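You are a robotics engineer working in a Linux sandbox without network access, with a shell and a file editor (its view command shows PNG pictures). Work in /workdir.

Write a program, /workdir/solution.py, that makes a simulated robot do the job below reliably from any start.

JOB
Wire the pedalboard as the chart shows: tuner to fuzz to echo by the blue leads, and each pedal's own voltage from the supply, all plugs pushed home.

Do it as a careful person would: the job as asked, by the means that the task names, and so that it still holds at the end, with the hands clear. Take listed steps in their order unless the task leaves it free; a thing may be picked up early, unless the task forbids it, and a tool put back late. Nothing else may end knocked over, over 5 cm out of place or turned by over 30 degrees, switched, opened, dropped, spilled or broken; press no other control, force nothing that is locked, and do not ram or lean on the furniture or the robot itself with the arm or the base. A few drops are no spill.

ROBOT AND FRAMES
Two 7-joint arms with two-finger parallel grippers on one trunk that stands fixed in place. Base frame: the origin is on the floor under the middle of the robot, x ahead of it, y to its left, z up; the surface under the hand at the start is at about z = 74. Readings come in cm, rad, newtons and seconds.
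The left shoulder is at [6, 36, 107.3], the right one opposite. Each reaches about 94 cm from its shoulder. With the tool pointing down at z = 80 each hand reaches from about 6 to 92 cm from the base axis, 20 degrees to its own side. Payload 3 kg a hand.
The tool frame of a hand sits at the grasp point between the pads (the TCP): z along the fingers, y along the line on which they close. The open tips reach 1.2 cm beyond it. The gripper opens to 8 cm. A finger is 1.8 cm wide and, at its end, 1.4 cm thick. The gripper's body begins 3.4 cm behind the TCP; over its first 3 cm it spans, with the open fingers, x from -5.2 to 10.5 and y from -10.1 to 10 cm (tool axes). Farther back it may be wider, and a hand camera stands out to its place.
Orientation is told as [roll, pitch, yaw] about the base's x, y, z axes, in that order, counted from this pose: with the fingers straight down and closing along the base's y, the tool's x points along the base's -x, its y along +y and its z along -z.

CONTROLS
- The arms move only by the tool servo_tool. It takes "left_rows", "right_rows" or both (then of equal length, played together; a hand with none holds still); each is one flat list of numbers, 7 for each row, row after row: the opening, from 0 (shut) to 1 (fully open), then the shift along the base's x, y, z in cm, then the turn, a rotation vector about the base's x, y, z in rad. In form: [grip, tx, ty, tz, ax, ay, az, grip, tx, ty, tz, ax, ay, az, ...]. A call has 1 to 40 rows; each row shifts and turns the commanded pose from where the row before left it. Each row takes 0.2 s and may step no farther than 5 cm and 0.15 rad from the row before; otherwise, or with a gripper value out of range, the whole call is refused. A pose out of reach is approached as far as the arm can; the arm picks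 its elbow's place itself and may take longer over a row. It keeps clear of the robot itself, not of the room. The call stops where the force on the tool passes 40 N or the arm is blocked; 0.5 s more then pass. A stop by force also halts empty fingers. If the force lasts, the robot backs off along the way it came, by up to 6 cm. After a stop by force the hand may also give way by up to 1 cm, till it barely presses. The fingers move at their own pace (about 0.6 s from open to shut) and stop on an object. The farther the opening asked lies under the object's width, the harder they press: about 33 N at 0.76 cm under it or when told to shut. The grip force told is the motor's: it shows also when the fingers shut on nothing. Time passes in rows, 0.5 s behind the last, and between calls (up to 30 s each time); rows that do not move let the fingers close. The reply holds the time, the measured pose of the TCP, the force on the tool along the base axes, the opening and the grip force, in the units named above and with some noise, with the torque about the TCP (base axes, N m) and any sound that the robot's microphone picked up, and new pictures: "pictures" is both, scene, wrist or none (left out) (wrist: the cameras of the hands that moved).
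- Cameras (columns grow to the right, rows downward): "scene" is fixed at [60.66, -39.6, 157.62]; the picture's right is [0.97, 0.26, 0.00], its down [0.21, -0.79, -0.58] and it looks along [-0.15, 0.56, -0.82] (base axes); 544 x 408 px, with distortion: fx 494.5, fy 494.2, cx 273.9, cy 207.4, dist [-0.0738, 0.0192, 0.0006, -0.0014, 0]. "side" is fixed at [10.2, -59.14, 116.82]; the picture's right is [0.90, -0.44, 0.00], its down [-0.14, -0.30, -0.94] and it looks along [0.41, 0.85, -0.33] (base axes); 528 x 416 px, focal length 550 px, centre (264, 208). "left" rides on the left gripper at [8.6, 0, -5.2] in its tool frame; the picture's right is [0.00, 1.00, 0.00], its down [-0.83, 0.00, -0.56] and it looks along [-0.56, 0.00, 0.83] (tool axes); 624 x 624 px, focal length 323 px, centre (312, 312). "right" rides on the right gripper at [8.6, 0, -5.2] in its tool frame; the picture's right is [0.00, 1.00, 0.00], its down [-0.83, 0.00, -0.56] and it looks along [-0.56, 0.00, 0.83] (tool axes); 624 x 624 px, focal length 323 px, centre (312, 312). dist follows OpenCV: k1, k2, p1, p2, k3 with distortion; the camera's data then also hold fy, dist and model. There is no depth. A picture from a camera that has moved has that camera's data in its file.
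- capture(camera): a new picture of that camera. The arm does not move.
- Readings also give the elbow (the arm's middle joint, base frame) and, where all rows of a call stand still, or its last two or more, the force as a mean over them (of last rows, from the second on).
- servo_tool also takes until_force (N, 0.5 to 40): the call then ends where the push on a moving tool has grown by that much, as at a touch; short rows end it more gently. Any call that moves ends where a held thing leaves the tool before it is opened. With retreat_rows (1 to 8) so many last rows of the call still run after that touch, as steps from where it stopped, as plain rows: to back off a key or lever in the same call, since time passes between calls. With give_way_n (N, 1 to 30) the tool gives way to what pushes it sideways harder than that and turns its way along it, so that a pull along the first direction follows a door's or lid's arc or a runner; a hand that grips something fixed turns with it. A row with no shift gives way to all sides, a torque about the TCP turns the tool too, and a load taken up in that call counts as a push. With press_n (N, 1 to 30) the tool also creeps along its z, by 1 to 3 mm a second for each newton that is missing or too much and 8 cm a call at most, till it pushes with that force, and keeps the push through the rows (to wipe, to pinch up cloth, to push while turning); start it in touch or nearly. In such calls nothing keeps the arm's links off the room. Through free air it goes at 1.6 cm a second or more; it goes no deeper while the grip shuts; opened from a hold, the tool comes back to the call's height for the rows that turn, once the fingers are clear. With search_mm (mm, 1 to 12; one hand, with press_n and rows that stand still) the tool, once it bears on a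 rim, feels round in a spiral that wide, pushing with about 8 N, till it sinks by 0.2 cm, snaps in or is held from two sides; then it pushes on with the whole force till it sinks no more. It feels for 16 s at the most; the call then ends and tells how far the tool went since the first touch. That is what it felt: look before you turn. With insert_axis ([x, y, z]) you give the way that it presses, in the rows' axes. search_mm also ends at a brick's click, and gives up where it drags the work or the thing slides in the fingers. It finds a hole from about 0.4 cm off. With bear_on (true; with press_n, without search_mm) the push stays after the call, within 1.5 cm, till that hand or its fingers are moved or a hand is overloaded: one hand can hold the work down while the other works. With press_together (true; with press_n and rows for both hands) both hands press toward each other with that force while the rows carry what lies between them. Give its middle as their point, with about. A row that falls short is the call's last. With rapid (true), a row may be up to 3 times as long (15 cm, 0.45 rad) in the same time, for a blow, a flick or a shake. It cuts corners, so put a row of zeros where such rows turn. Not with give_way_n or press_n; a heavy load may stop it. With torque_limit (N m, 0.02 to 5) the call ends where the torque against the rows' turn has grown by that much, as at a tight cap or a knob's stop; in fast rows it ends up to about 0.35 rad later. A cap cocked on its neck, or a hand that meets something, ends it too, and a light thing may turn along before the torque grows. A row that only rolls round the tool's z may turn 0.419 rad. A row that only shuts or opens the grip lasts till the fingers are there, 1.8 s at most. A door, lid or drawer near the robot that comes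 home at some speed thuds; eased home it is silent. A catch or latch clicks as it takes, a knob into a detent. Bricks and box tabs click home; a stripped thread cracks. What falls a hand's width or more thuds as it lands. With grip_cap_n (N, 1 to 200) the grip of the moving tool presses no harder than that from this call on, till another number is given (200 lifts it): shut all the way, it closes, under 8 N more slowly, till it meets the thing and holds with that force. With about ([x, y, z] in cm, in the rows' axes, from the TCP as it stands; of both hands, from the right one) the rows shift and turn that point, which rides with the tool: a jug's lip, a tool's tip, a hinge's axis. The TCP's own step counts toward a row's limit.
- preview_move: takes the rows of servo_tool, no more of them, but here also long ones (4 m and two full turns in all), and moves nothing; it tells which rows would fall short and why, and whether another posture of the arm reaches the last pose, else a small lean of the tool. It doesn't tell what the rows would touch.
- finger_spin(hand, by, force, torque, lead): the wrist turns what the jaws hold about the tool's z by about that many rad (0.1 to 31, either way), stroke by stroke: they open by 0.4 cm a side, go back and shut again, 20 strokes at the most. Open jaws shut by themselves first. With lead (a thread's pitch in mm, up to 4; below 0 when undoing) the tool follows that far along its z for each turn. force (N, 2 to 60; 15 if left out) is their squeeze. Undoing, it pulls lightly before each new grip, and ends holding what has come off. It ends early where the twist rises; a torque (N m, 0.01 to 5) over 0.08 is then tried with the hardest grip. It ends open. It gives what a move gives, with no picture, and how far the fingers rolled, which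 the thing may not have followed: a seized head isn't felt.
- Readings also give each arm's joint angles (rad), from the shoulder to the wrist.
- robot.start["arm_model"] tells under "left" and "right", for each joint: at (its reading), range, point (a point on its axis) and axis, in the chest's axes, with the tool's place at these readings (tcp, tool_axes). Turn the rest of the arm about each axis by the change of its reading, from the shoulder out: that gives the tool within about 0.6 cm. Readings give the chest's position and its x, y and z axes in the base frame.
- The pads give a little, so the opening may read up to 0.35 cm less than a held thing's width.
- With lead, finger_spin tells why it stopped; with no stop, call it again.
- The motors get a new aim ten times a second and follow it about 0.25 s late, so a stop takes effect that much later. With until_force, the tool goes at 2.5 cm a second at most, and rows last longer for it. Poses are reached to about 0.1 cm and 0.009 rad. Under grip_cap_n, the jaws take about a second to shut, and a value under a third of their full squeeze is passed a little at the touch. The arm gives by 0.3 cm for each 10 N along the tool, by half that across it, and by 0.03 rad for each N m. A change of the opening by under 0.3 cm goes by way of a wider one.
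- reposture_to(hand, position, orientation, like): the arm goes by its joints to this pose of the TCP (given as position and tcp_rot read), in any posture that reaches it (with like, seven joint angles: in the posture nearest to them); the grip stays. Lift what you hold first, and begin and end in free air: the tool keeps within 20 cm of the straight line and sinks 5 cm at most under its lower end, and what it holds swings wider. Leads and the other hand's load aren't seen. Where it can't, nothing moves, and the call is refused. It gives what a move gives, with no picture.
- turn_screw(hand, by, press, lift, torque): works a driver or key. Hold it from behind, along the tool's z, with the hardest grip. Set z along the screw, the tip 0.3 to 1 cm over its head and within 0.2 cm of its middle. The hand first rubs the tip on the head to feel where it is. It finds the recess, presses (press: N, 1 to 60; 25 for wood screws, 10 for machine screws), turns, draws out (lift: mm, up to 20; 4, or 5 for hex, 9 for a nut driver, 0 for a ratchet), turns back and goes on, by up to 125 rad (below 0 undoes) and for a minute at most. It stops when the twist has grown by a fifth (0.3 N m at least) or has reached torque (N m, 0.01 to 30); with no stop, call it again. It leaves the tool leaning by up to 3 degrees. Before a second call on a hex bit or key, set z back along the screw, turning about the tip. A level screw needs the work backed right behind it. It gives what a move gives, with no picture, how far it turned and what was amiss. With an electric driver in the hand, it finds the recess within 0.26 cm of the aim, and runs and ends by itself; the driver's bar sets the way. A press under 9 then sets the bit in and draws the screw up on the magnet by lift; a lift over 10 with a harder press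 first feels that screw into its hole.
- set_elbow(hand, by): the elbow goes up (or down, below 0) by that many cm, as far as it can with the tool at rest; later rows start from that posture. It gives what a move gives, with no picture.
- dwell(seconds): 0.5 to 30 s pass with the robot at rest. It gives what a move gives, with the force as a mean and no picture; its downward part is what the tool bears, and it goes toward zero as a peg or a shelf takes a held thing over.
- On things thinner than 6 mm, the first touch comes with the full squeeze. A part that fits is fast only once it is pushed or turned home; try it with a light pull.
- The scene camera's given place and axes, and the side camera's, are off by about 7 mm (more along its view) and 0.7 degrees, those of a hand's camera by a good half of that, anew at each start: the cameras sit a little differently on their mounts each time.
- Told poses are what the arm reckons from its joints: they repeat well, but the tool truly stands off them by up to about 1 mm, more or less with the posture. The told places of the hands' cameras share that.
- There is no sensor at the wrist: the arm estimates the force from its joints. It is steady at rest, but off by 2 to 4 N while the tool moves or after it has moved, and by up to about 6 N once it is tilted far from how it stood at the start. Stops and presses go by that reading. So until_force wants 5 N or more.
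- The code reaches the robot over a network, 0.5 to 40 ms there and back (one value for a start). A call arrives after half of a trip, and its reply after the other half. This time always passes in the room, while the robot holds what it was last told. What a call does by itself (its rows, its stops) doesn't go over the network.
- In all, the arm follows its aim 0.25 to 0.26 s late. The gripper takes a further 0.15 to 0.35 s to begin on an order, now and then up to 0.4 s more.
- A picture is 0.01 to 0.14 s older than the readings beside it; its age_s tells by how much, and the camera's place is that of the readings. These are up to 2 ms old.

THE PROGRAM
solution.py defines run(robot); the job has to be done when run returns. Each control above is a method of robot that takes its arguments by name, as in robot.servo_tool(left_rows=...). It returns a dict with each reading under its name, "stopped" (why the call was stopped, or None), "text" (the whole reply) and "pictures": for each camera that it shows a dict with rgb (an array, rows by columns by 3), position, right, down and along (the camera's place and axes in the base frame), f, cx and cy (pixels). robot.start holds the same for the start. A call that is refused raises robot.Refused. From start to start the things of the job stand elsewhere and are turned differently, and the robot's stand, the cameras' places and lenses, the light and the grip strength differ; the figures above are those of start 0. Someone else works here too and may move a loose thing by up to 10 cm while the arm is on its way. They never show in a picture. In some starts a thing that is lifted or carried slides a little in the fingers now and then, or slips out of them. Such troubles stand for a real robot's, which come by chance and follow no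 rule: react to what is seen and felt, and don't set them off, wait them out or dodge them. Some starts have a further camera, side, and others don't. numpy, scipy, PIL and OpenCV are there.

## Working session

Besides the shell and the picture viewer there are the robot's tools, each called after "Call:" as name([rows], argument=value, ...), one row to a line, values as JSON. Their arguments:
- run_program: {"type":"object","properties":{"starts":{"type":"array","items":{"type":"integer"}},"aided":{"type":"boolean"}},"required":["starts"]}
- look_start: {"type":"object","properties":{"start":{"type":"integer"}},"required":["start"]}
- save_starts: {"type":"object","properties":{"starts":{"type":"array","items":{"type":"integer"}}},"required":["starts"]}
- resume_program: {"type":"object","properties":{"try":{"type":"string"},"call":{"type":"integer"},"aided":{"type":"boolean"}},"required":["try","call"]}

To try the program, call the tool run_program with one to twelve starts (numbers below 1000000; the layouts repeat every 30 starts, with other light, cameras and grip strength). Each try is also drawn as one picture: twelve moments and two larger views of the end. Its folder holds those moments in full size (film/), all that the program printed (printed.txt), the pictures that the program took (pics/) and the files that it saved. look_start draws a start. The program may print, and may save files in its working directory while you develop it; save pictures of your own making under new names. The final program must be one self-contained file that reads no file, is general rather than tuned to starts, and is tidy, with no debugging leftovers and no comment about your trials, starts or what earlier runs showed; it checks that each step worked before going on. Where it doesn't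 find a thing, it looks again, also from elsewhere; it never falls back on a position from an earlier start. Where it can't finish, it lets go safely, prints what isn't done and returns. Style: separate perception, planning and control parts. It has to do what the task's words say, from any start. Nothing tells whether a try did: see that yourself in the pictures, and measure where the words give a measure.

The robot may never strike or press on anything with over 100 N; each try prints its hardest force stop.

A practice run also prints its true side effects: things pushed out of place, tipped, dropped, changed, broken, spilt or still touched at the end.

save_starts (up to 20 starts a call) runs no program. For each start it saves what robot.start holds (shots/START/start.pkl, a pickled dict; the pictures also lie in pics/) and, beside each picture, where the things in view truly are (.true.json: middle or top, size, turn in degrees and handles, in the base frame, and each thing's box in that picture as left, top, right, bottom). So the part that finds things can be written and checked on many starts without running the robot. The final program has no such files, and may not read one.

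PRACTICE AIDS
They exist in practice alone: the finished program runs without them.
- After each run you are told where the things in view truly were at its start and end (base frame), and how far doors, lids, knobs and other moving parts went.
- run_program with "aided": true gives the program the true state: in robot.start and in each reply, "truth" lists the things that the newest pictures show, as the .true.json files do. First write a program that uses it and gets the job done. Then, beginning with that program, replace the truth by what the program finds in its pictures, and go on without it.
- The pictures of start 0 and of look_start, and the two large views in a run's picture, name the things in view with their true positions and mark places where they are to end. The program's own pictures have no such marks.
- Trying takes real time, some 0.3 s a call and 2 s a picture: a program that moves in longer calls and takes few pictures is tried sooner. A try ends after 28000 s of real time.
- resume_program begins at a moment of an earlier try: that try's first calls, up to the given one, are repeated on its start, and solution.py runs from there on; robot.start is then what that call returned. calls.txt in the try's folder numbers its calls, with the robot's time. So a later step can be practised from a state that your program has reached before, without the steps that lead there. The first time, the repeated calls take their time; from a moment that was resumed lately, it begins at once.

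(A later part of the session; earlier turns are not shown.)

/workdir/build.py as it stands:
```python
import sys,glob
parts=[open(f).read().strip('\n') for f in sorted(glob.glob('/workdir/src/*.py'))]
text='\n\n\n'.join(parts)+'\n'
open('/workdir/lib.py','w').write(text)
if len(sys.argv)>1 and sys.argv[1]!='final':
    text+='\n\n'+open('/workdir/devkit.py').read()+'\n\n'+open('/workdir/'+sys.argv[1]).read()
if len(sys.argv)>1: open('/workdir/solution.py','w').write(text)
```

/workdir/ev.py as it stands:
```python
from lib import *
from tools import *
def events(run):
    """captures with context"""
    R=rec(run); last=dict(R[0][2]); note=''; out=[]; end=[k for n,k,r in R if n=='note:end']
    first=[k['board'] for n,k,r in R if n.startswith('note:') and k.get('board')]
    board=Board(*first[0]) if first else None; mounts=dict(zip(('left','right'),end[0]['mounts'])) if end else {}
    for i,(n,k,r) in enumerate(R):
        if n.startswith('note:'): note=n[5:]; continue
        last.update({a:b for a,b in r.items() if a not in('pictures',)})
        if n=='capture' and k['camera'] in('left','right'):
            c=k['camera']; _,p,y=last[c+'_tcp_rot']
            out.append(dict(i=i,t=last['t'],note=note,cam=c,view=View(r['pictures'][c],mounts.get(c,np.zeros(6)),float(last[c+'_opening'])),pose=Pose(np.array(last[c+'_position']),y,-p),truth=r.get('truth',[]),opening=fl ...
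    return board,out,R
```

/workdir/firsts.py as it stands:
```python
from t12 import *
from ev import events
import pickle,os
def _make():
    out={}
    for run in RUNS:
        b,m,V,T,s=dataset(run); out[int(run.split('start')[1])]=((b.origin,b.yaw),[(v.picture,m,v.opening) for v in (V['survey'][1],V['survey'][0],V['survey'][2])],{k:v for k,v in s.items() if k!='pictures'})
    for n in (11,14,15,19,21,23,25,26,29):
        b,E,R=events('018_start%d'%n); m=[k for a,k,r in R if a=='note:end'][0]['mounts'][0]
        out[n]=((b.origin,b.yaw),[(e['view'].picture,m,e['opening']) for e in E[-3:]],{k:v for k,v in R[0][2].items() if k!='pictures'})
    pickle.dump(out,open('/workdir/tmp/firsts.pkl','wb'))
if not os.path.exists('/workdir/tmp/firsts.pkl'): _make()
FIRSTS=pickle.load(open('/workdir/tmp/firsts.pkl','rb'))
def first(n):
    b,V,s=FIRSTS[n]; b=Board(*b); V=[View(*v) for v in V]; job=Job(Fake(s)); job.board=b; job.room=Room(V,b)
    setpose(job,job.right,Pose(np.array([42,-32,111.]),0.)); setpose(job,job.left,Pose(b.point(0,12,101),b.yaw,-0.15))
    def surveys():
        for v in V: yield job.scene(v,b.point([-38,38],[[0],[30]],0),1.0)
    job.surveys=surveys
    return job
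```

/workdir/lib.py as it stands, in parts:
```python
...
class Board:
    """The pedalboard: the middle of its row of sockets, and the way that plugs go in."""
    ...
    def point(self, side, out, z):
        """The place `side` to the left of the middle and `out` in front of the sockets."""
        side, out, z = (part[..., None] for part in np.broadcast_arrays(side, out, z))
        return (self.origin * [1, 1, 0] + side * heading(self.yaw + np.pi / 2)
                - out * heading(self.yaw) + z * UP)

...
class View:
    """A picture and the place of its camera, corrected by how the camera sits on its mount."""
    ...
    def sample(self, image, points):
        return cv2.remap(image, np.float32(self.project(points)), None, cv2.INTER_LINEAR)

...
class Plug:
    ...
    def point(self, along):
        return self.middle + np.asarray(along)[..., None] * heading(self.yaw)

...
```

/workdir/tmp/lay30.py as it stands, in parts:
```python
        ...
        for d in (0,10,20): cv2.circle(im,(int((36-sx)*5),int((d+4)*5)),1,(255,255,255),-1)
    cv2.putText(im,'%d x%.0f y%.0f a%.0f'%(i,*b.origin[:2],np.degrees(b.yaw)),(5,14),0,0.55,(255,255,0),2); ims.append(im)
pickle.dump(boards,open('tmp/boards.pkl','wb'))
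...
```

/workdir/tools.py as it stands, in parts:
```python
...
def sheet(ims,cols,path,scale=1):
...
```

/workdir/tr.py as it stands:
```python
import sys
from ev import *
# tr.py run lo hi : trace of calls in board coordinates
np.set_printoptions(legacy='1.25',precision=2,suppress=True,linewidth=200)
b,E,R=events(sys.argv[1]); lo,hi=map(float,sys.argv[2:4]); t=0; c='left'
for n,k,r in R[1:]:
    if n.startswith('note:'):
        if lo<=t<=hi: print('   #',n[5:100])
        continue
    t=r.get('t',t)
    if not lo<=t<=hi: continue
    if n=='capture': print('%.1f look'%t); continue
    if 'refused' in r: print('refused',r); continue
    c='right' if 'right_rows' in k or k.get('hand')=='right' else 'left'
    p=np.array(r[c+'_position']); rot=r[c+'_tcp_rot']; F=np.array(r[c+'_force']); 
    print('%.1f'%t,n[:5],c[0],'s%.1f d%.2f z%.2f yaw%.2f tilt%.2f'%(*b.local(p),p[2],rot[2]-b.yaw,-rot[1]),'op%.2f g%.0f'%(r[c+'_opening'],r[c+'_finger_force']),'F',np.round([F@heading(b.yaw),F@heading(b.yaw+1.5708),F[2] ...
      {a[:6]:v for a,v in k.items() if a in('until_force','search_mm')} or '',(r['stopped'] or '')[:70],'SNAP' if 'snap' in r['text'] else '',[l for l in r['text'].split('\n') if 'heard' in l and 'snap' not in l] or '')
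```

```bash
cd /workdir && python build.py && time python t13.py 032_start20:21 032_start20:65 032_start20:110 032_start20:190 032_start20:281 032_start20:374 032_start24:20 032_start24:104 032_start24:128 032_start24:185 032_start29:19 032_start29:64 032_start29:144 032_start29:244
```

```text
032_start20:21 u2a2u2a2 L22 R-25 l 7.8 CORD0.4 -8,16 c1.0>LAY land -25 7s | lay(U5,11)>-16[0.1 0.0] C-1(18,9)[1.6 0.0 0.5] B-1(-13,9)[0.0 0.0 0.3] D-1(-22,9)[0.5 0.0 0.1] A+1(21,13)[0.0 0.0 0.1]
032_start20:65 u2a2u2a1? L22 R-25 l 6.9 CORD0.6 5,11 c0.1>LAY land -16 7s | C-1(18,9)[1.7 0.0 0.5] B-1(-13,9)[0.0 0.0 0.3] lay(-23,9)>-20[0.4 0.0] D-1(-18,9)[0.0 0.0 0.1] A+1(21,13)[0.0 0.0 0.1]
032_start20:110 u2a2u2a1? L22 R-25 l 6.2 black 17,9 c2.3>fuzz 9 V land -5 7s | B-1(-12,10)[0.0 0.7 0.3] lay(-23,9)>-20[0.4 0.0] D-1(-18,9)[0.0 0.0 0.1] A+1(21,13)[0.0 0.0 0.1]
032_start20:190 u2u2a1? L22 R-25 l 4.2 blue 19,13 c0.0>fuzz in land 18 4s | B-1(-12,10)[0.0 0.6 0.4] lay(-23,9)>-20[0.4 0.0] D-1(-18,9)[0.0 0.0 0.1]
032_start20:281 u2a1? L22 R-25 l 3.0 blue 19,13 c0.0>fuzz in land 18 2s | lay(-23,9)>-20[0.5 0.0] D-1(-18,9)[0.0 0.0 0.1]
032_start20:374 a1? L22 R-25 l 5.0 black -23,9 c1.9>LAY land 23 0s | D-1(24,9)[0.9 0.0 0.1]
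032_start24:20 a2u2a2u2 L24 R-22 l 7.7 blue 14,11 c0.2>fuzz in land 19 7s | lay(U-4,2)>-20[1.2 0.0] C-1(-12,12)[0.0 0.0 0.5] B-1(-17,9)[0.1 0.0 0.3] D-1(24,8)[0.1 2.2 0.1]
032_start24:104 a2u2a2 L24 R-22 l 3.2 DRAG -4,4 c2.0 y0.1 by -0,8 3s | 
032_start24:128 u2a2a2 L24 R-22 None 4s | UNWIRE tuner out
032_start24:185 u2u2a2a2 L24 R-22 l 11.5 CORD0.6 -4,8 c0.2>LAY land -20 7s | D+1(-11,17)[1.0 0.0 0.9] A-1(18,10)[1.0 0.0 0.9] lay(U6,2)>24[1.1 1.6] B+1(-23,9)[0.2 0.0 0.3] C+1(22,9)[0.0 0.0 0.6]
032_start29:19 a2a2u2u2 L22 R-25 l 8.9 blue -17,13 c0.1>LAY land -17 8s | lay(U0,8)>18[0.1 0.0] B+1(11,12)[0.0 0.0 0.1] C+1(16,9)[0.0 0.0 0.1] A+1(-18,9)[0.0 0.5 0.5] D-1(-25,18)[0.0 0.7 0.1]
032_start29:64 a2u2u2?a1? L22 R-25 l 12.0 black 17,7 c2.2>fuzz 9 V land -2 7s | A+1(-18,9)[0.0 0.3 0.9] lay(U-15,10)>20[0.0 1.6] lay(-25,18)>-20[0.0 0.0] B-1(23,9)[0.0 0.0 0.3] D-1(-17,9)[0.0 0.0 0.1]
032_start29:144 u2?u2a1? L22 R-25 l 7.3 blue -19,10 c0.4>fuzz in land 19 4s | lay(U-15,10)>20[0.0 1.6] lay(-25,18)>-20[0.0 0.0] B-1(23,9)[0.0 0.0 0.4] D-1(-17,9)[0.0 0.0 0.1]
032_start29:244 a2u2? L22 R-25 l 7.1 CORD0.4 -8,15 c0.7>LAY land -21 2s | lay(U-15,10)>20[0.5 1.6] B-1(23,9)[0.0 0.0 0.4] D-1(-17,9)[0.0 0.0 0.1]
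real	0m48.721s
user	1m29.876s
sys	0m1.141s
```

```bash
cd /workdir && python tr.py 032_start29 244 320 | cut -c1-200; python v.py 032_start29:244-310 scale=0.6 cols=4; ls runs/032_start29 runs/032_start29/film | head -40
```

```text
244.0 servo l s0.0 d11.96 z101.03 yaw0.00 tilt-0.14 op8.00 g0 F [ 1 -1 -2]    
244.0 look
   # Taking a black cord to a better place with the left hand.
248.7 repos l s0.0 d11.99 z101.00 yaw0.00 tilt-0.15 op8.00 g0 F [ 0 -3 -2]    
250.3 servo l s-7.7 d14.92 z87.00 yaw-0.57 tilt0.00 op1.65 g0 F [ 1  0 -1]    
251.6 servo l s-7.6 d14.96 z80.00 yaw-0.57 tilt-0.00 op1.65 g0 F [-1  0 -2]    
255.0 servo l s-7.5 d14.95 z75.43 yaw-0.57 tilt-0.00 op1.65 g0 F [ 1  0 -1] {'until_': 8.0}   
256.1 servo l s-7.5 d14.95 z75.43 yaw-0.57 tilt-0.00 op0.30 g30 F [1 0 0]    
264.7 servo l s-4.6 d13.75 z93.99 yaw-0.57 tilt-0.00 op0.30 g31 F [ 2  0 -2] {'until_': 8.0}   
270.6 servo l s-3.0 d13.14 z106.86 yaw-0.57 tilt-0.00 op0.30 g31 F [ 2 -1 -3] {'until_': 8.0}   
275.9 servo l s-21.2 d14.05 z107.05 yaw1.30 tilt0.00 op0.30 g32 F [ 1  1 -1]    
280.5 dwell l s-21.2 d14.05 z107.06 yaw1.29 tilt0.00 op0.30 g31 F [ 1  1 -1]    
284.4 servo l s-21.4 d24.17 z80.97 yaw1.29 tilt-0.00 op0.30 g31 F [ 0  0 -1]    
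285.6 servo l s-21.2 d26.24 z79.00 yaw1.29 tilt-0.00 op0.30 g31 F [ 1 -1 -1]    
288.1 servo l s-21.3 d26.13 z75.80 yaw1.29 tilt-0.00 op0.30 g31 F [1 0 1] {'until_': 7.0}   
289.2 servo l s-21.2 d26.09 z75.72 yaw1.29 tilt0.00 op1.20 g0 F [ 0  0 -1]    
291.0 servo l s-21.2 d26.16 z87.00 yaw1.29 tilt-0.00 op1.20 g0 F [-1 -1 -1]    
291.9 repos l s-21.2 d26.20 z86.99 yaw1.29 tilt-0.00 op1.20 g0 F [-1  0 -2]    
296.3 servo l s-21.2 d26.14 z95.88 yaw1.29 tilt-0.00 op7.95 g0 F [-1 -2 -3] {'until_': 7.0}   
298.8 servo l s-0.1 d12.03 z101.05 yaw-0.01 tilt-0.15 op7.95 g0 F [ 0 -1 -2]    
298.8 look
301.2 servo l s14.0 d14.01 z100.94 yaw0.00 tilt-0.15 op7.95 g0 F [ 1 -2 -1]    
301.2 look
304.4 servo l s-14.0 d13.96 z101.05 yaw0.00 tilt-0.15 op7.95 g0 F [ 1  0 -1]    
304.4 look
   # Taking a blue cord to a better place with the left hand.
308.4 servo l s-14.9 d9.66 z87.08 yaw-0.01 tilt-0.00 op2.58 g0 F [-1 -1  0]    
309.7 servo l s-14.9 d9.61 z79.94 yaw-0.02 tilt0.00 op2.58 g0 F [ 1 -1 -2]    
313.0 servo l s-14.8 d9.54 z75.29 yaw-0.02 tilt0.00 op2.58 g0 F [ 0 -1 -2] {'until_': 8.0}   
314.2 servo l s-14.9 d9.53 z75.29 yaw-0.02 tilt-0.00 op0.40 g31 F [ 0 -1 -2]    
runs/032_start29:
calls.txt
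film
film.png
pics
printed.txt
rec.pkl
solution.py

runs/032_start29/film:
00_0s.png
01_43s.png
02_69s.png
03_110s.png
04_143s.png
05_204s.png
06_256s.png
07_363s.png
08_458s.png
09_641s.png
10_757s.png
11_847s.png
```

View /workdir/tmp/a.png

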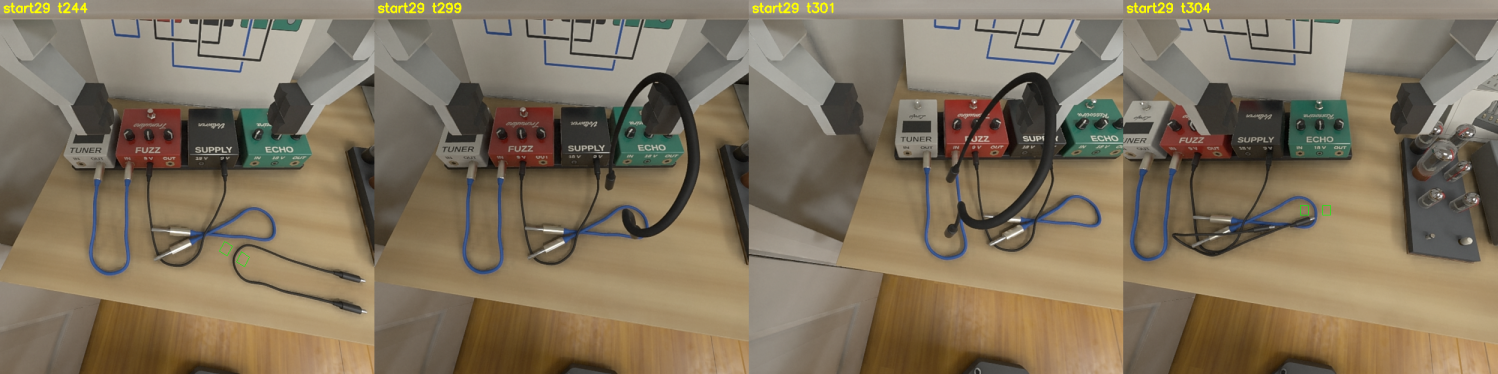

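```bash
cd /workdir && cat firsts.py ev.py; ls runs | tr '\n' ' '
```

```text
from t12 import *
from ev import events
import pickle,os
def _make():
    out={}
    for run in RUNS:
        b,m,V,T,s=dataset(run); out[int(run.split('start')[1])]=((b.origin,b.yaw),[(v.picture,m,v.opening) for v in (V['survey'][1],V['survey'][0],V['survey'][2])],{k:v for k,v in s.items() if k!='pictures'})
    for n in (11,14,15,19,21,23,25,26,29):
        b,E,R=events('018_start%d'%n); m=[k for a,k,r in R if a=='note:end'][0]['mounts'][0]
        out[n]=((b.origin,b.yaw),[(e['view'].picture,m,e['opening']) for e in E[-3:]],{k:v for k,v in R[0][2].items() if k!='pictures'})
    pickle.dump(out,open('/workdir/tmp/firsts.pkl','wb'))
if not os.path.exists('/workdir/tmp/firsts.pkl'): _make()
FIRSTS=pickle.load(open('/workdir/tmp/firsts.pkl','rb'))
def first(n):
    b,V,s=FIRSTS[n]; b=Board(*b); V=[View(*v) for v in V]; job=Job(Fake(s)); job.board=b; job.room=Room(V,b)
    setpose(job,job.right,Pose(np.array([42,-32,111.]),0.)); setpose(job,job.left,Pose(b.point(0,12,101),b.yaw,-0.15))
    def surveys():
        for v in V: yield job.scene(v,b.point([-38,38],[[0],[30]],0),1.0)
    job.surveys=surveys
    return job
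from lib import *
from tools import *
def events(run):
    """captures with context"""
    R=rec(run); last=dict(R[0][2]); note=''; out=[]; end=[k for n,k,r in R if n=='note:end']
    first=[k['board'] for n,k,r in R if n.startswith('note:') and k.get('board')]
    board=Board(*first[0]) if first else None; mounts=dict(zip(('left','right'),end[0]['mounts'])) if end else {}
    for i,(n,k,r) in enumerate(R):
        if n.startswith('note:'): note=n[5:]; continue
        last.update({a:b for a,b in r.items() if a not in('pictures',)})
        if n=='capture' and k['camera'] in('left','right'):
            c=k['camera']; _,p,y=last[c+'_tcp_rot']
            out.append(dict(i=i,t=last['t'],note=note,cam=c,view=View(r['pictures'][c],mounts.get(c,np.zeros(6)),float(last[c+'_opening'])),pose=Pose(np.array(last[c+'_position']),y,-p),truth=r.get('truth',[]),opening=float(last[c+'_opening'])))
    return board,out,R
003_start0 004_start0 005_start0 006_start0 007_start0 008_start0 009_start0 009_start16 009_start20 010_start1 010_start2 010_start3 010_start4 010_start5 010_start6 010_start7 010_start8 010_start9 011_start6 012_start1 012_start2 012_start7 013_start1 013_start7 014_start0 014_start2 014_start7 015_start0 015_start2 015_start9 016_start0 016_start1 016_start3 016_start4 016_start5 016_start6 017_start1 017_start3 017_start5 018_start11 018_start14 018_start15 018_start19 018_start21 018_start23 018_start25 018_start26 018_start29 019_start1 019_start3 019_start5 020_start1 020_start3 020_start5 021_start5 022_start5 023_start5 024_start5 025_start5 026_start5 027_start11 027_start14 027_start16 027_start21 027_start6 027_start8 028_start16 029_start16 030_start0 030_start14 030_start19 030_start25 030_start26 030_start9 031_start10 031_start12 031_start13 031_start17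 031_start18 031_start22 032_start20 032_start23 032_start24 032_start27 032_start28 032_start29 
```

```bash
cd /workdir && cat > tmp/mkfirsts.py <<'E'
import sys; sys.path.insert(0,'/workdir')
from firsts import *
import glob
out=dict(FIRSTS)
for run in sorted(glob.glob('runs/03[0-2]_start*')):
    run=run[5:]; n=int(run.split('start')[1])
    if n in out: continue
    b,E,R=events(run); m=[k for a,k,r in R if a=='note:end'][0]['mounts'][0]
    out[n]=((b.origin,b.yaw),[(e['view'].picture,m,e['opening']) for e in (E[1],E[0],E[2])],{k:v for k,v in R[0][2].items() if k!='pictures'})
pickle.dump(out,open('/workdir/tmp/firsts.pkl','wb')); print(sorted(out))
E
python tmp/mkfirsts.py
cat > tmp/all30.py <<'E'
import sys; sys.path.insert(0,'/workdir')
from firsts import *
from tools import *
ims=[]
for n in sorted(FIRSTS):
    b,V,s=FIRSTS[n]; b=Board(*b); v=View(*V[0])
    S,O=np.meshgrid(np.arange(38,-38,-0.125),np.arange(-3,29,0.125))
    im=v.sample(v.rgb,b.point(S,O,74.6)); im=np.uint8(255*(im/255)**0.8)
    for s in range(-30,31,10):
        for d in (0,10,20): cv2.circle(im,(int((38-s)*8),int((d+3)*8)),2,(255,255,255),-1)
    cv2.putText(im,'%d x%.0f'%(n,b.origin[0]),(5,20),0,0.8,(255,255,0),2); ims.append(im)
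sheet(ims,4,'tmp/a.png',0.8)
E
python tmp/all30.py
```

```text
[0, 1, 2, 3, 4, 5, 6, 7, 8, 9, 10, 11, 12, 13, 14, 15, 16, 17, 18, 19, 20, 21, 22, 23, 24, 25, 26, 27, 28, 29]
```

View /workdir/tmp/a.png

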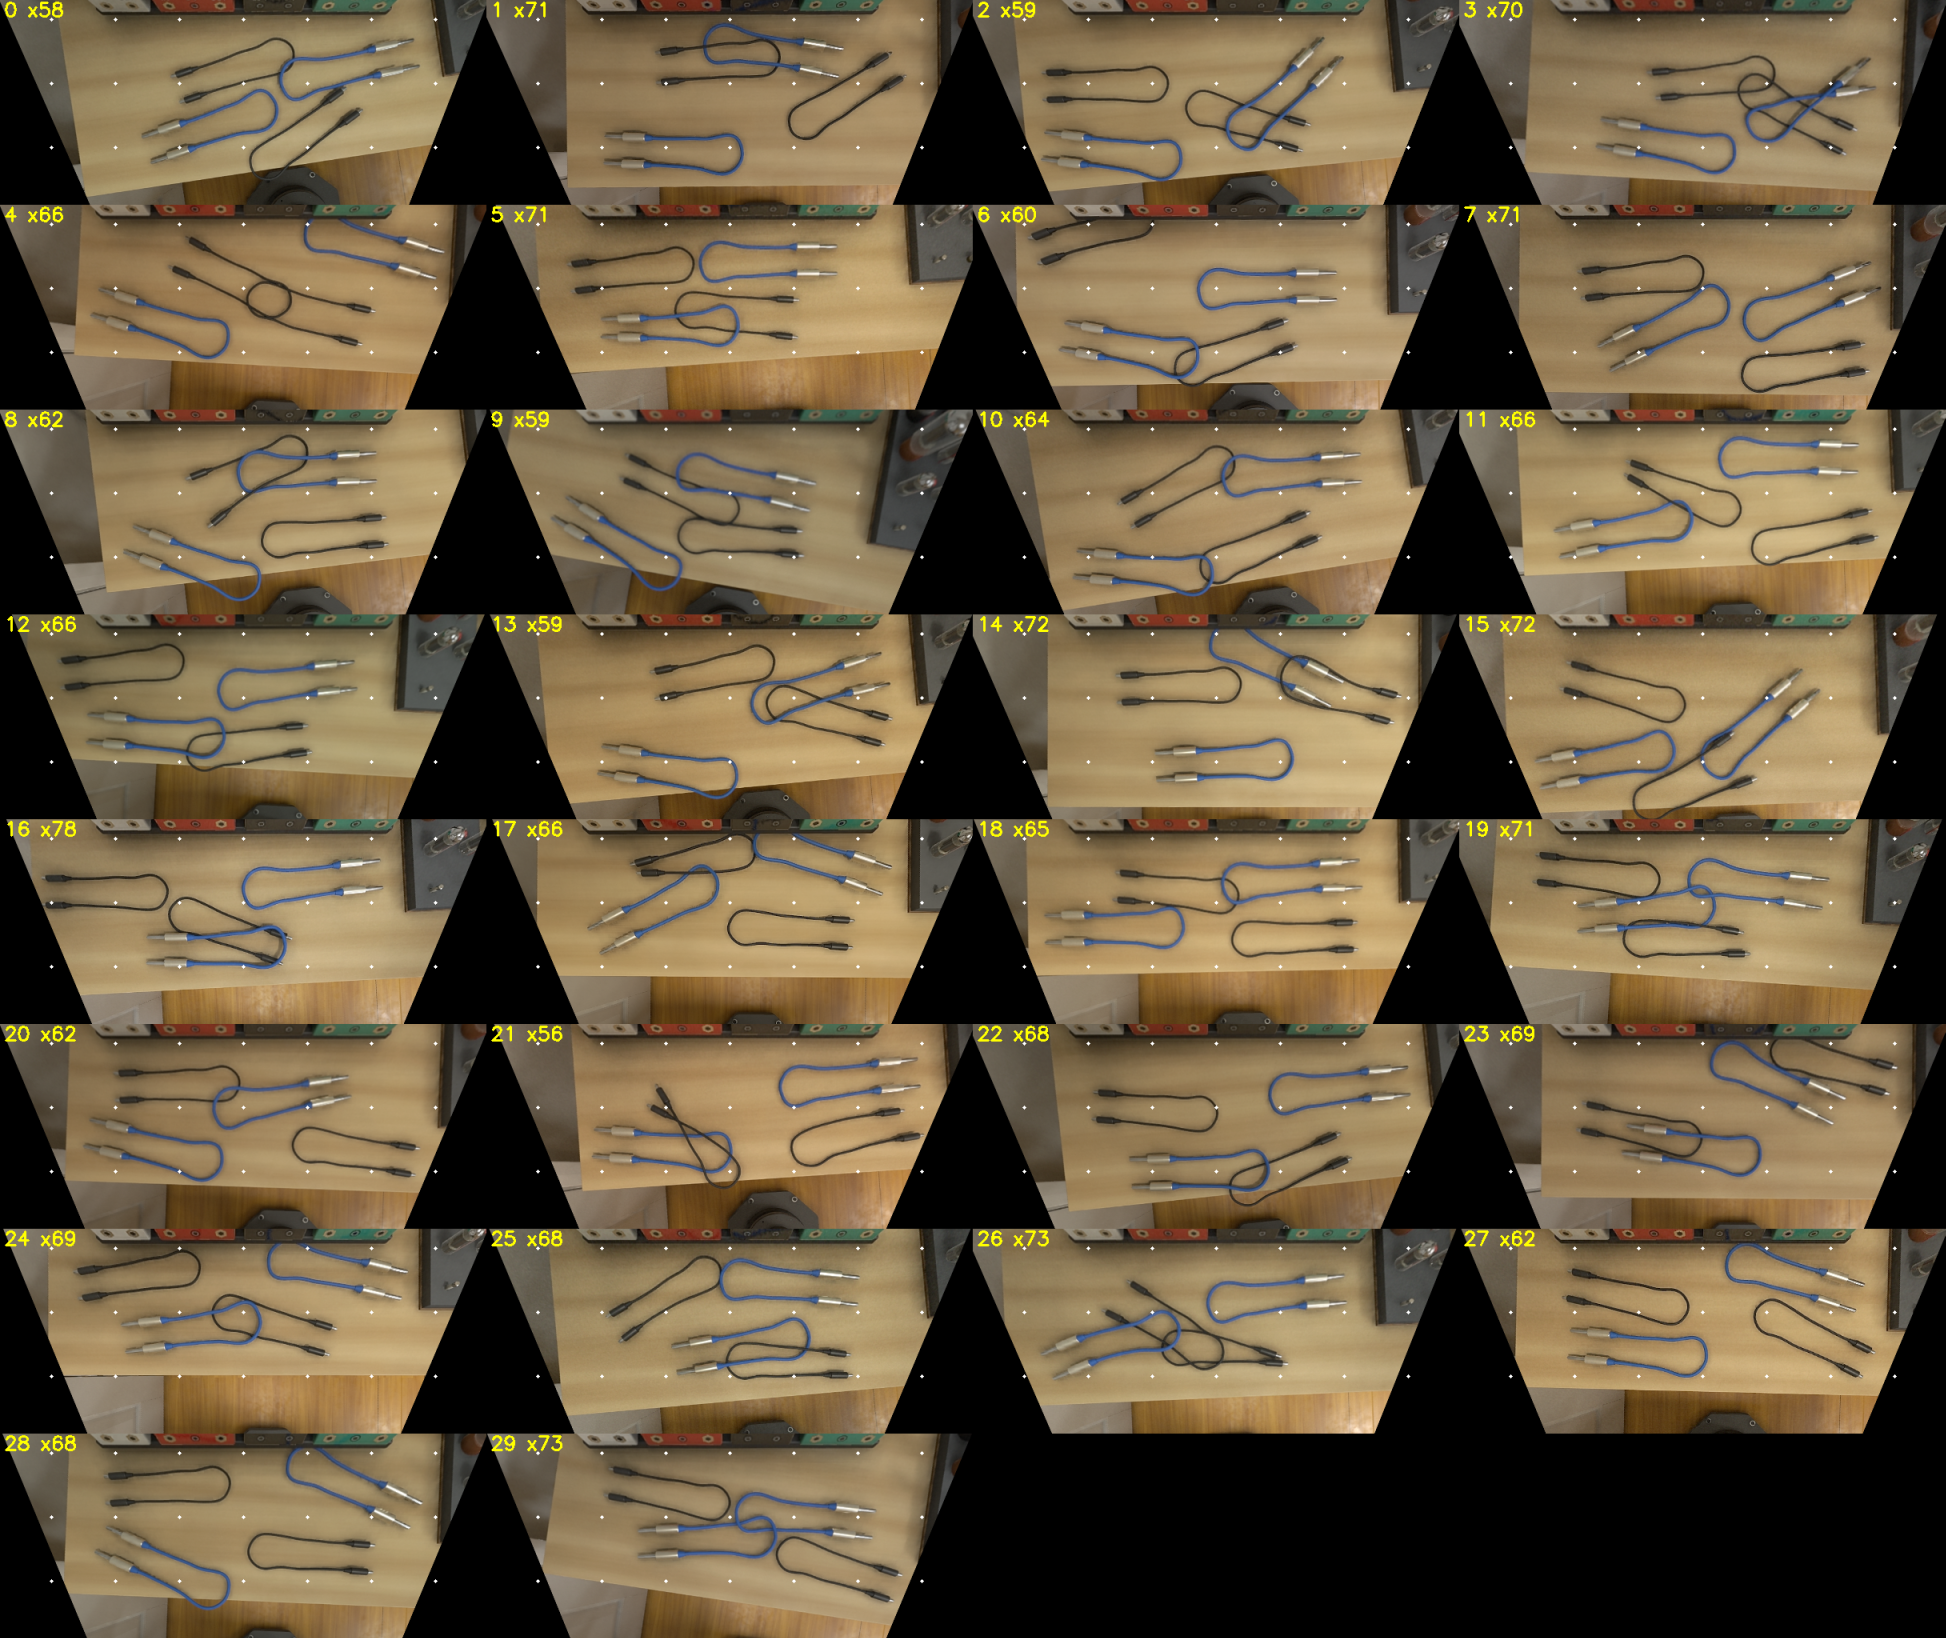

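```bash
cd /workdir && sed -n '1,/^class Lead/p' src/c_table.py
```

```text
# ======================================================================================
# Perception: the table and the leads on it
# ======================================================================================

@dataclass(frozen=True, eq=False)
class Grid:
    """Cells over the table: rows along x, columns along y."""
    corner: np.ndarray
    shape: tuple
    per_cm: float

    @classmethod
    def around(cls, points, margin, per_cm):
        low, high = points.min(0)[:2] - margin, points.max(0)[:2] + margin
        return cls(low, tuple(np.int32((high - low) * per_cm)), per_cm)

    def places(self, z):
        flat = np.moveaxis(np.indices(self.shape), 0, -1) / self.per_cm + self.corner
        return np.dstack([flat, np.full(self.shape, z)])

    def at(self, layer, points, outside=0):
        """The layer's values at these places."""
        row, column = (np.int32((points[..., k] - self.corner[k]) * self.per_cm + 0.5) for k in (0, 1))
        inside = (row >= 0) & (row < self.shape[0]) & (column >= 0) & (column < self.shape[1])
        return np.where(inside, layer[row * inside, column * inside], outside)

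    def disc(self, radius):
        size = 2 * int(round(radius * self.per_cm)) + 1
        return cv2.getStructuringElement(cv2.MORPH_ELLIPSE, (size, size))

    def distance_to(self, mask):
        return cv2.distanceTransform(np.uint8(~mask), cv2.DIST_L2, 5) / self.per_cm


def tint(rgb):
    """Blue and green over red, as logarithms: alike in light and in shade."""
    logs = np.log(np.float32(rgb) + 4)
    return logs[..., [2, 1]] - logs[..., :1]


class Ground:
    """What one view shows at the level of the table, as layers from 0 to 1 on a grid."""
    LEVEL = TABLE + 0.6

    def __init__(self, view, board, grid):
        self.view, self.grid, self.places = view, grid, grid.places(self.LEVEL)
        side, out = board.local(self.places)
        self.seen = view.shows(self.places) & ((out > 0.8) | (abs(side) > BOARD_HALF_WIDTH + 0.8))
        rgb = view.sample(view.rgb, self.places)
        middle = self.seen & (abs(side) < 30) & (out > 3) & (out < 17)
        wood = np.median(rgb[middle if middle.any() else self.seen], 0)
        rgb[~self.seen] = wood
        backdrop = cv2.medianBlur(rgb, 2 * int(2.2 * grid.per_cm) + 1)
        off_colour = (tint(backdrop) - tint(wood)) / [0.2, 0.08]
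        self.wooden = (self.seen & (np.hypot(off_colour[..., 0], off_colour[..., 1]) < 1)
                       & (backdrop[..., 0] > 0.42 * wood[0]))

        rgb = cv2.GaussianBlur(np.float32(rgb), (0, 0), 0.7)
        level = np.float32(backdrop[..., 1]) + 4
        self.blue = np.clip((rgb[..., 2] - rgb[..., 0]) / level / 0.4, 0, 1)
        self.black = np.clip((0.8 - rgb.max(-1) / (backdrop.max(-1) + 1.0)) / 0.45, 0, 1) * (1 - self.blue)
        self.grey = np.clip((tint(rgb) - tint(backdrop))[..., 0] / 0.22, 0, 1) * (1 - self.blue)
        self.solid = np.maximum.reduce([self.blue, self.grey, np.clip(2 * self.black - 0.8, 0, 1)])

    def cord(self, kind):
        return self.blue if kind is PATCH else self.black


class Room:
    """The table's front and left edge, and the other things that stand on it."""

    def __init__(self, views, board):
        self.grid = Grid.around(board.point([-48, 48, -48, 48], [-14, -14, 40, 40], 0), 0, 4)
        grounds = [Ground(view, board, self.grid) for view in views]
        seen, wooden = (np.any([getattr(ground, name) for ground in grounds], 0) for name in ("seen", "wooden"))
        places = self.grid.places(TABLE)
        x, y = places[:, 0, 0], places[0, :, 1]
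        side, out = board.local(places)
        share = np.where(seen, wooden - 0.5, 0.0)
        self.front = x[np.cumsum((share * (abs(side) < 20) * (out > 2)).sum(1)).argmin()]
        self.left = y[np.cumsum((share * (side > 0) * (out > 2))[x > self.front].sum(0)).argmax()]
        other = ~wooden & (self.to_edge(places) > 1.0) & (abs(side) > BOARD_HALF_WIDTH + np.where(out > 3, -3, 3))
        other &= seen | (side < 0)
        other = cv2.morphologyEx(np.uint8(other), cv2.MORPH_OPEN, self.grid.disc(1.5))
        self.tall = cv2.morphologyEx(other, cv2.MORPH_CLOSE, self.grid.disc(4.0)) > 0
        self.tall_distance = self.grid.distance_to(self.tall)

    def to_edge(self, points):
        return np.minimum(points[..., 0] - self.front, self.left - points[..., 1])

    def to_tall(self, points):
        return self.grid.at(self.tall_distance, points)


@dataclass(frozen=True, eq=False)
class Plug:
    """A plug that lies level."""
    kind: Kind
    middle: np.ndarray
    yaw: float
    quality: float = 1.0

    def point(self, along):
        return self.middle + np.asarray(along)[..., None] * heading(self.yaw)

    def gap(self, points):
        """How far these places lie outside the plug, as seen from above."""
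        kind, offset = self.kind, points - self.middle
        along, across = offset @ heading(self.yaw), abs(offset @ heading(self.yaw + np.pi / 2))
        return np.minimum(np.maximum.reduce([across - kind.radius, kind.body[0] - along, along - kind.body[1]]),
                          np.maximum.reduce([across - kind.shaft_radius, kind.boot - along, along - kind.tip]))

    def overlaps(self, other):
        return self.gap(other.middle) < 0.3

    def same_as(self, other, within=1.5):
        return (self.kind is other.kind and np.linalg.norm((self.middle - other.middle)[:2]) < within
                and abs(wrap(self.yaw - other.yaw)) < 0.5)


def strip(start, end, offsets):
    return np.array(list(product(np.arange(start, end + 0.01, 0.2), offsets)))


# How a plug looks from above: a layer, its weight, and the places (along, across) to average it over.
LOOKS = {
    PATCH: [("blue", 0.2, strip(-4.9, -3.7, [0])), ("blue", 0.3, strip(-3.35, -2.95, [-0.3, 0, 0.3])),
            ("grey", 0.3, strip(-2.4, 0.4, [-0.55, 0, 0.55])), ("grey", 0.2, strip(1.0, 3.4, [-0.15, 0.15])),
            ("blue", -0.3, strip(-2.5, -1.7, [-0.3, 0.3])), ("solid", -0.3, strip(-2.4, 0.4, [-1.05, 1.05])),
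            ("solid", -0.3, strip(1.3, 3.5, [-0.7, 0.7]))],
    POWER: [("black", 0.2, strip(-3.6, -1.4, [0])), ("black", 0.45, strip(-1.1, 1.1, [-0.38, 0, 0.38])),
            ("grey", 0.25, strip(-1.1, 1.1, [-0.4, 0.4])), ("grey", 0.1, strip(1.5, 1.9, [0])),
            ("black", -0.3, strip(-1.1, 1.1, [-0.9, 0.9])), ("black", -0.3, strip(-3.5, -2.3, [-0.55, 0.55])),
            ("black", -0.45, strip(1.8, 3.2, [-0.3, 0, 0.3]))],
}
LIKELY_PLUG, CLEAR_PLUG = 0.58, 0.72
CLEAR_LEAD, MOST_FLAWS = 0.6, 12.0
CORD_STEP = 0.6


def plug_quality(ground, kind, middles, yaws):
    """How well plugs at these middles (n, 2) and yaws (n) match the picture."""
    ahead = np.stack([np.cos(yaws), np.sin(yaws)], -1)[:, None]
    left = ahead[..., ::-1] * [-1, 1]
    return sum(weight * ground.grid.at(getattr(ground, layer), middles[:, None] + places[:, :1] * ahead
                                       + places[:, 1:] * left).mean(-1)
               for layer, weight, places in LOOKS[kind])


def refine_plug(ground, kind, middle, yaw):
    near = np.r_[middle[:2], yaw] + list(product(*[np.arange(-0.3, 0.31, 0.1)] * 2, np.arange(-0.1, 0.11, 0.025)))
    quality = plug_quality(ground, kind, near[:, :2], near[:, 2])
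    x, y, yaw = near[quality > quality.max() - 0.02].mean(0)
    return Plug(kind, np.array([x, y, TABLE + kind.radius]), wrap(yaw), quality.max())


def find_plugs(ground, room, kind, least):
    """What looks like a plug of this kind on the table, the clearest first; both ways round where in doubt."""
    anchor = -3.15 if kind is PATCH else 0.0
    thick = cv2.blur(ground.cord(kind), (7, 7)) > 0.72
    seeds = ground.places[::2, ::2, :2][thick[::2, ::2]]
    seeds = seeds[(room.to_edge(seeds) > -1.0) & (room.to_tall(seeds) > 0.5)]
    yaws = np.tile(np.radians(np.arange(0, 360, 10)), len(seeds))
    anchors = np.repeat(seeds, 36, 0)
    middles = anchors - anchor * np.c_[np.cos(yaws), np.sin(yaws)]
    quality = plug_quality(ground, kind, middles, yaws)
    found = []
    while len(quality) and quality.max() > least - 0.12:
        best = quality.argmax()
        found.append(refine_plug(ground, kind, middles[best], yaws[best]))
        quality[(found[-1].gap(np.c_[anchors, 0 * yaws]) < 0.3) | (np.hypot(*(anchors - anchors[best]).T) < 0.3)] = -1
    found.sort(key=lambda plug: -plug.quality)
    plugs = []
    for k, plug in enumerate(found[:8]):
        if plug.quality > least and not any(better.overlaps(plug) for better in found[:k]):
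            flipped = refine_plug(ground, kind, plug.middle, plug.yaw + np.pi)
            plugs += [plug, flipped] if kind is POWER and flipped.quality > plug.quality - 0.16 else [plug]
    return plugs


def follow_cord(ground, plug, ends):
    """Follow the cord from a plug, to each of the plugs `ends`.

    Returns for each of them, and last for an open end, the best way's flaws and its places.
    """
    step, turns, width = CORD_STEP, np.linspace(-0.39, 0.39, 13), 250
    along_cord = cv2.GaussianBlur(ground.cord(plug.kind), (0, 0), 0.08 * ground.grid.per_cm)
    support = np.maximum.reduce([np.minimum(1.15 * along_cord, 1), 0.65 * ground.blue, 0.45 * ~ground.seen])
    ways = plug.point([[plug.kind.boot]])[..., :2]
    angles, bends, flaws = np.array([plug.yaw + np.pi]), np.zeros(1), np.zeros(1)
    found = [(np.inf, None)] * (len(ends) + 1)
    for length in np.arange(step, CORD_LENGTH + 5, step):
        parent, turn = np.repeat(np.arange(len(ways)), len(turns)), np.tile(turns, len(ways))
        angles = angles[parent] + turn
        heads = ways[parent, -1] + step * np.c_[np.cos(angles), np.sin(angles)]
        flaws = (flaws[parent] + step * (1 - ground.grid.at(support, heads, 0.45))
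                 + 2.0 * (turn - bends[parent]) ** 2 + 0.7 * turn ** 2)
        order = flaws.argsort()
        cells = np.int64(np.c_[heads[order] / 0.2, angles[order] / 0.15]) @ [1 << 32, 1 << 16, 1]
        keep = order[np.sort(np.unique(cells, return_index=True)[1])[:width]]
        ways = np.concatenate([ways[parent[keep]], heads[keep, None]], 1)
        angles, bends, flaws = angles[keep], turn[keep], flaws[keep]
        if length < CORD_LENGTH:
            found[-1] = (flaws[0], ways[0])
        for k, end in enumerate(ends):
            total = (flaws + 2 * np.hypot(*(ways[:, -1] - end.point(end.kind.boot)[:2]).T)
                     + 4 * (1 - np.cos(angles - end.yaw)) + max(abs(length - CORD_LENGTH) - 2, 0))
            found[k] = min(found[k], (total.min(), ways[total.argmin()]), key=lambda way: way[0])
    return found


@dataclass(frozen=True, eq=False)
class Lead:
```

```bash
cd /workdir && cat > tmp/cross.py <<'E'
import sys; sys.path.insert(0,'/workdir')
from firsts import *
from tools import *
ims=[]
for n,(s0,o0) in {3:(-4,10),4:(2,12),19:(-2,9),26:(2,16),29:(-1,9)}.items():
    b,V,s=FIRSTS[n]; b=Board(*b)
    for v in V:
        v=View(*v)
        S,O=np.meshgrid(s0+np.arange(6,-6,-0.03),o0+np.arange(-4.5,4.5,0.03))
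        im=v.sample(v.rgb,b.point(S,O,74.5)); im=np.uint8(255*(im/255)**0.6)
        cv2.putText(im,'%d'%n,(5,20),0,0.8,(255,255,0),2); ims.append(im)
sheet(ims,3,'tmp/a.png',1.0)
E
python tmp/cross.py
```

```text
(no output)
```

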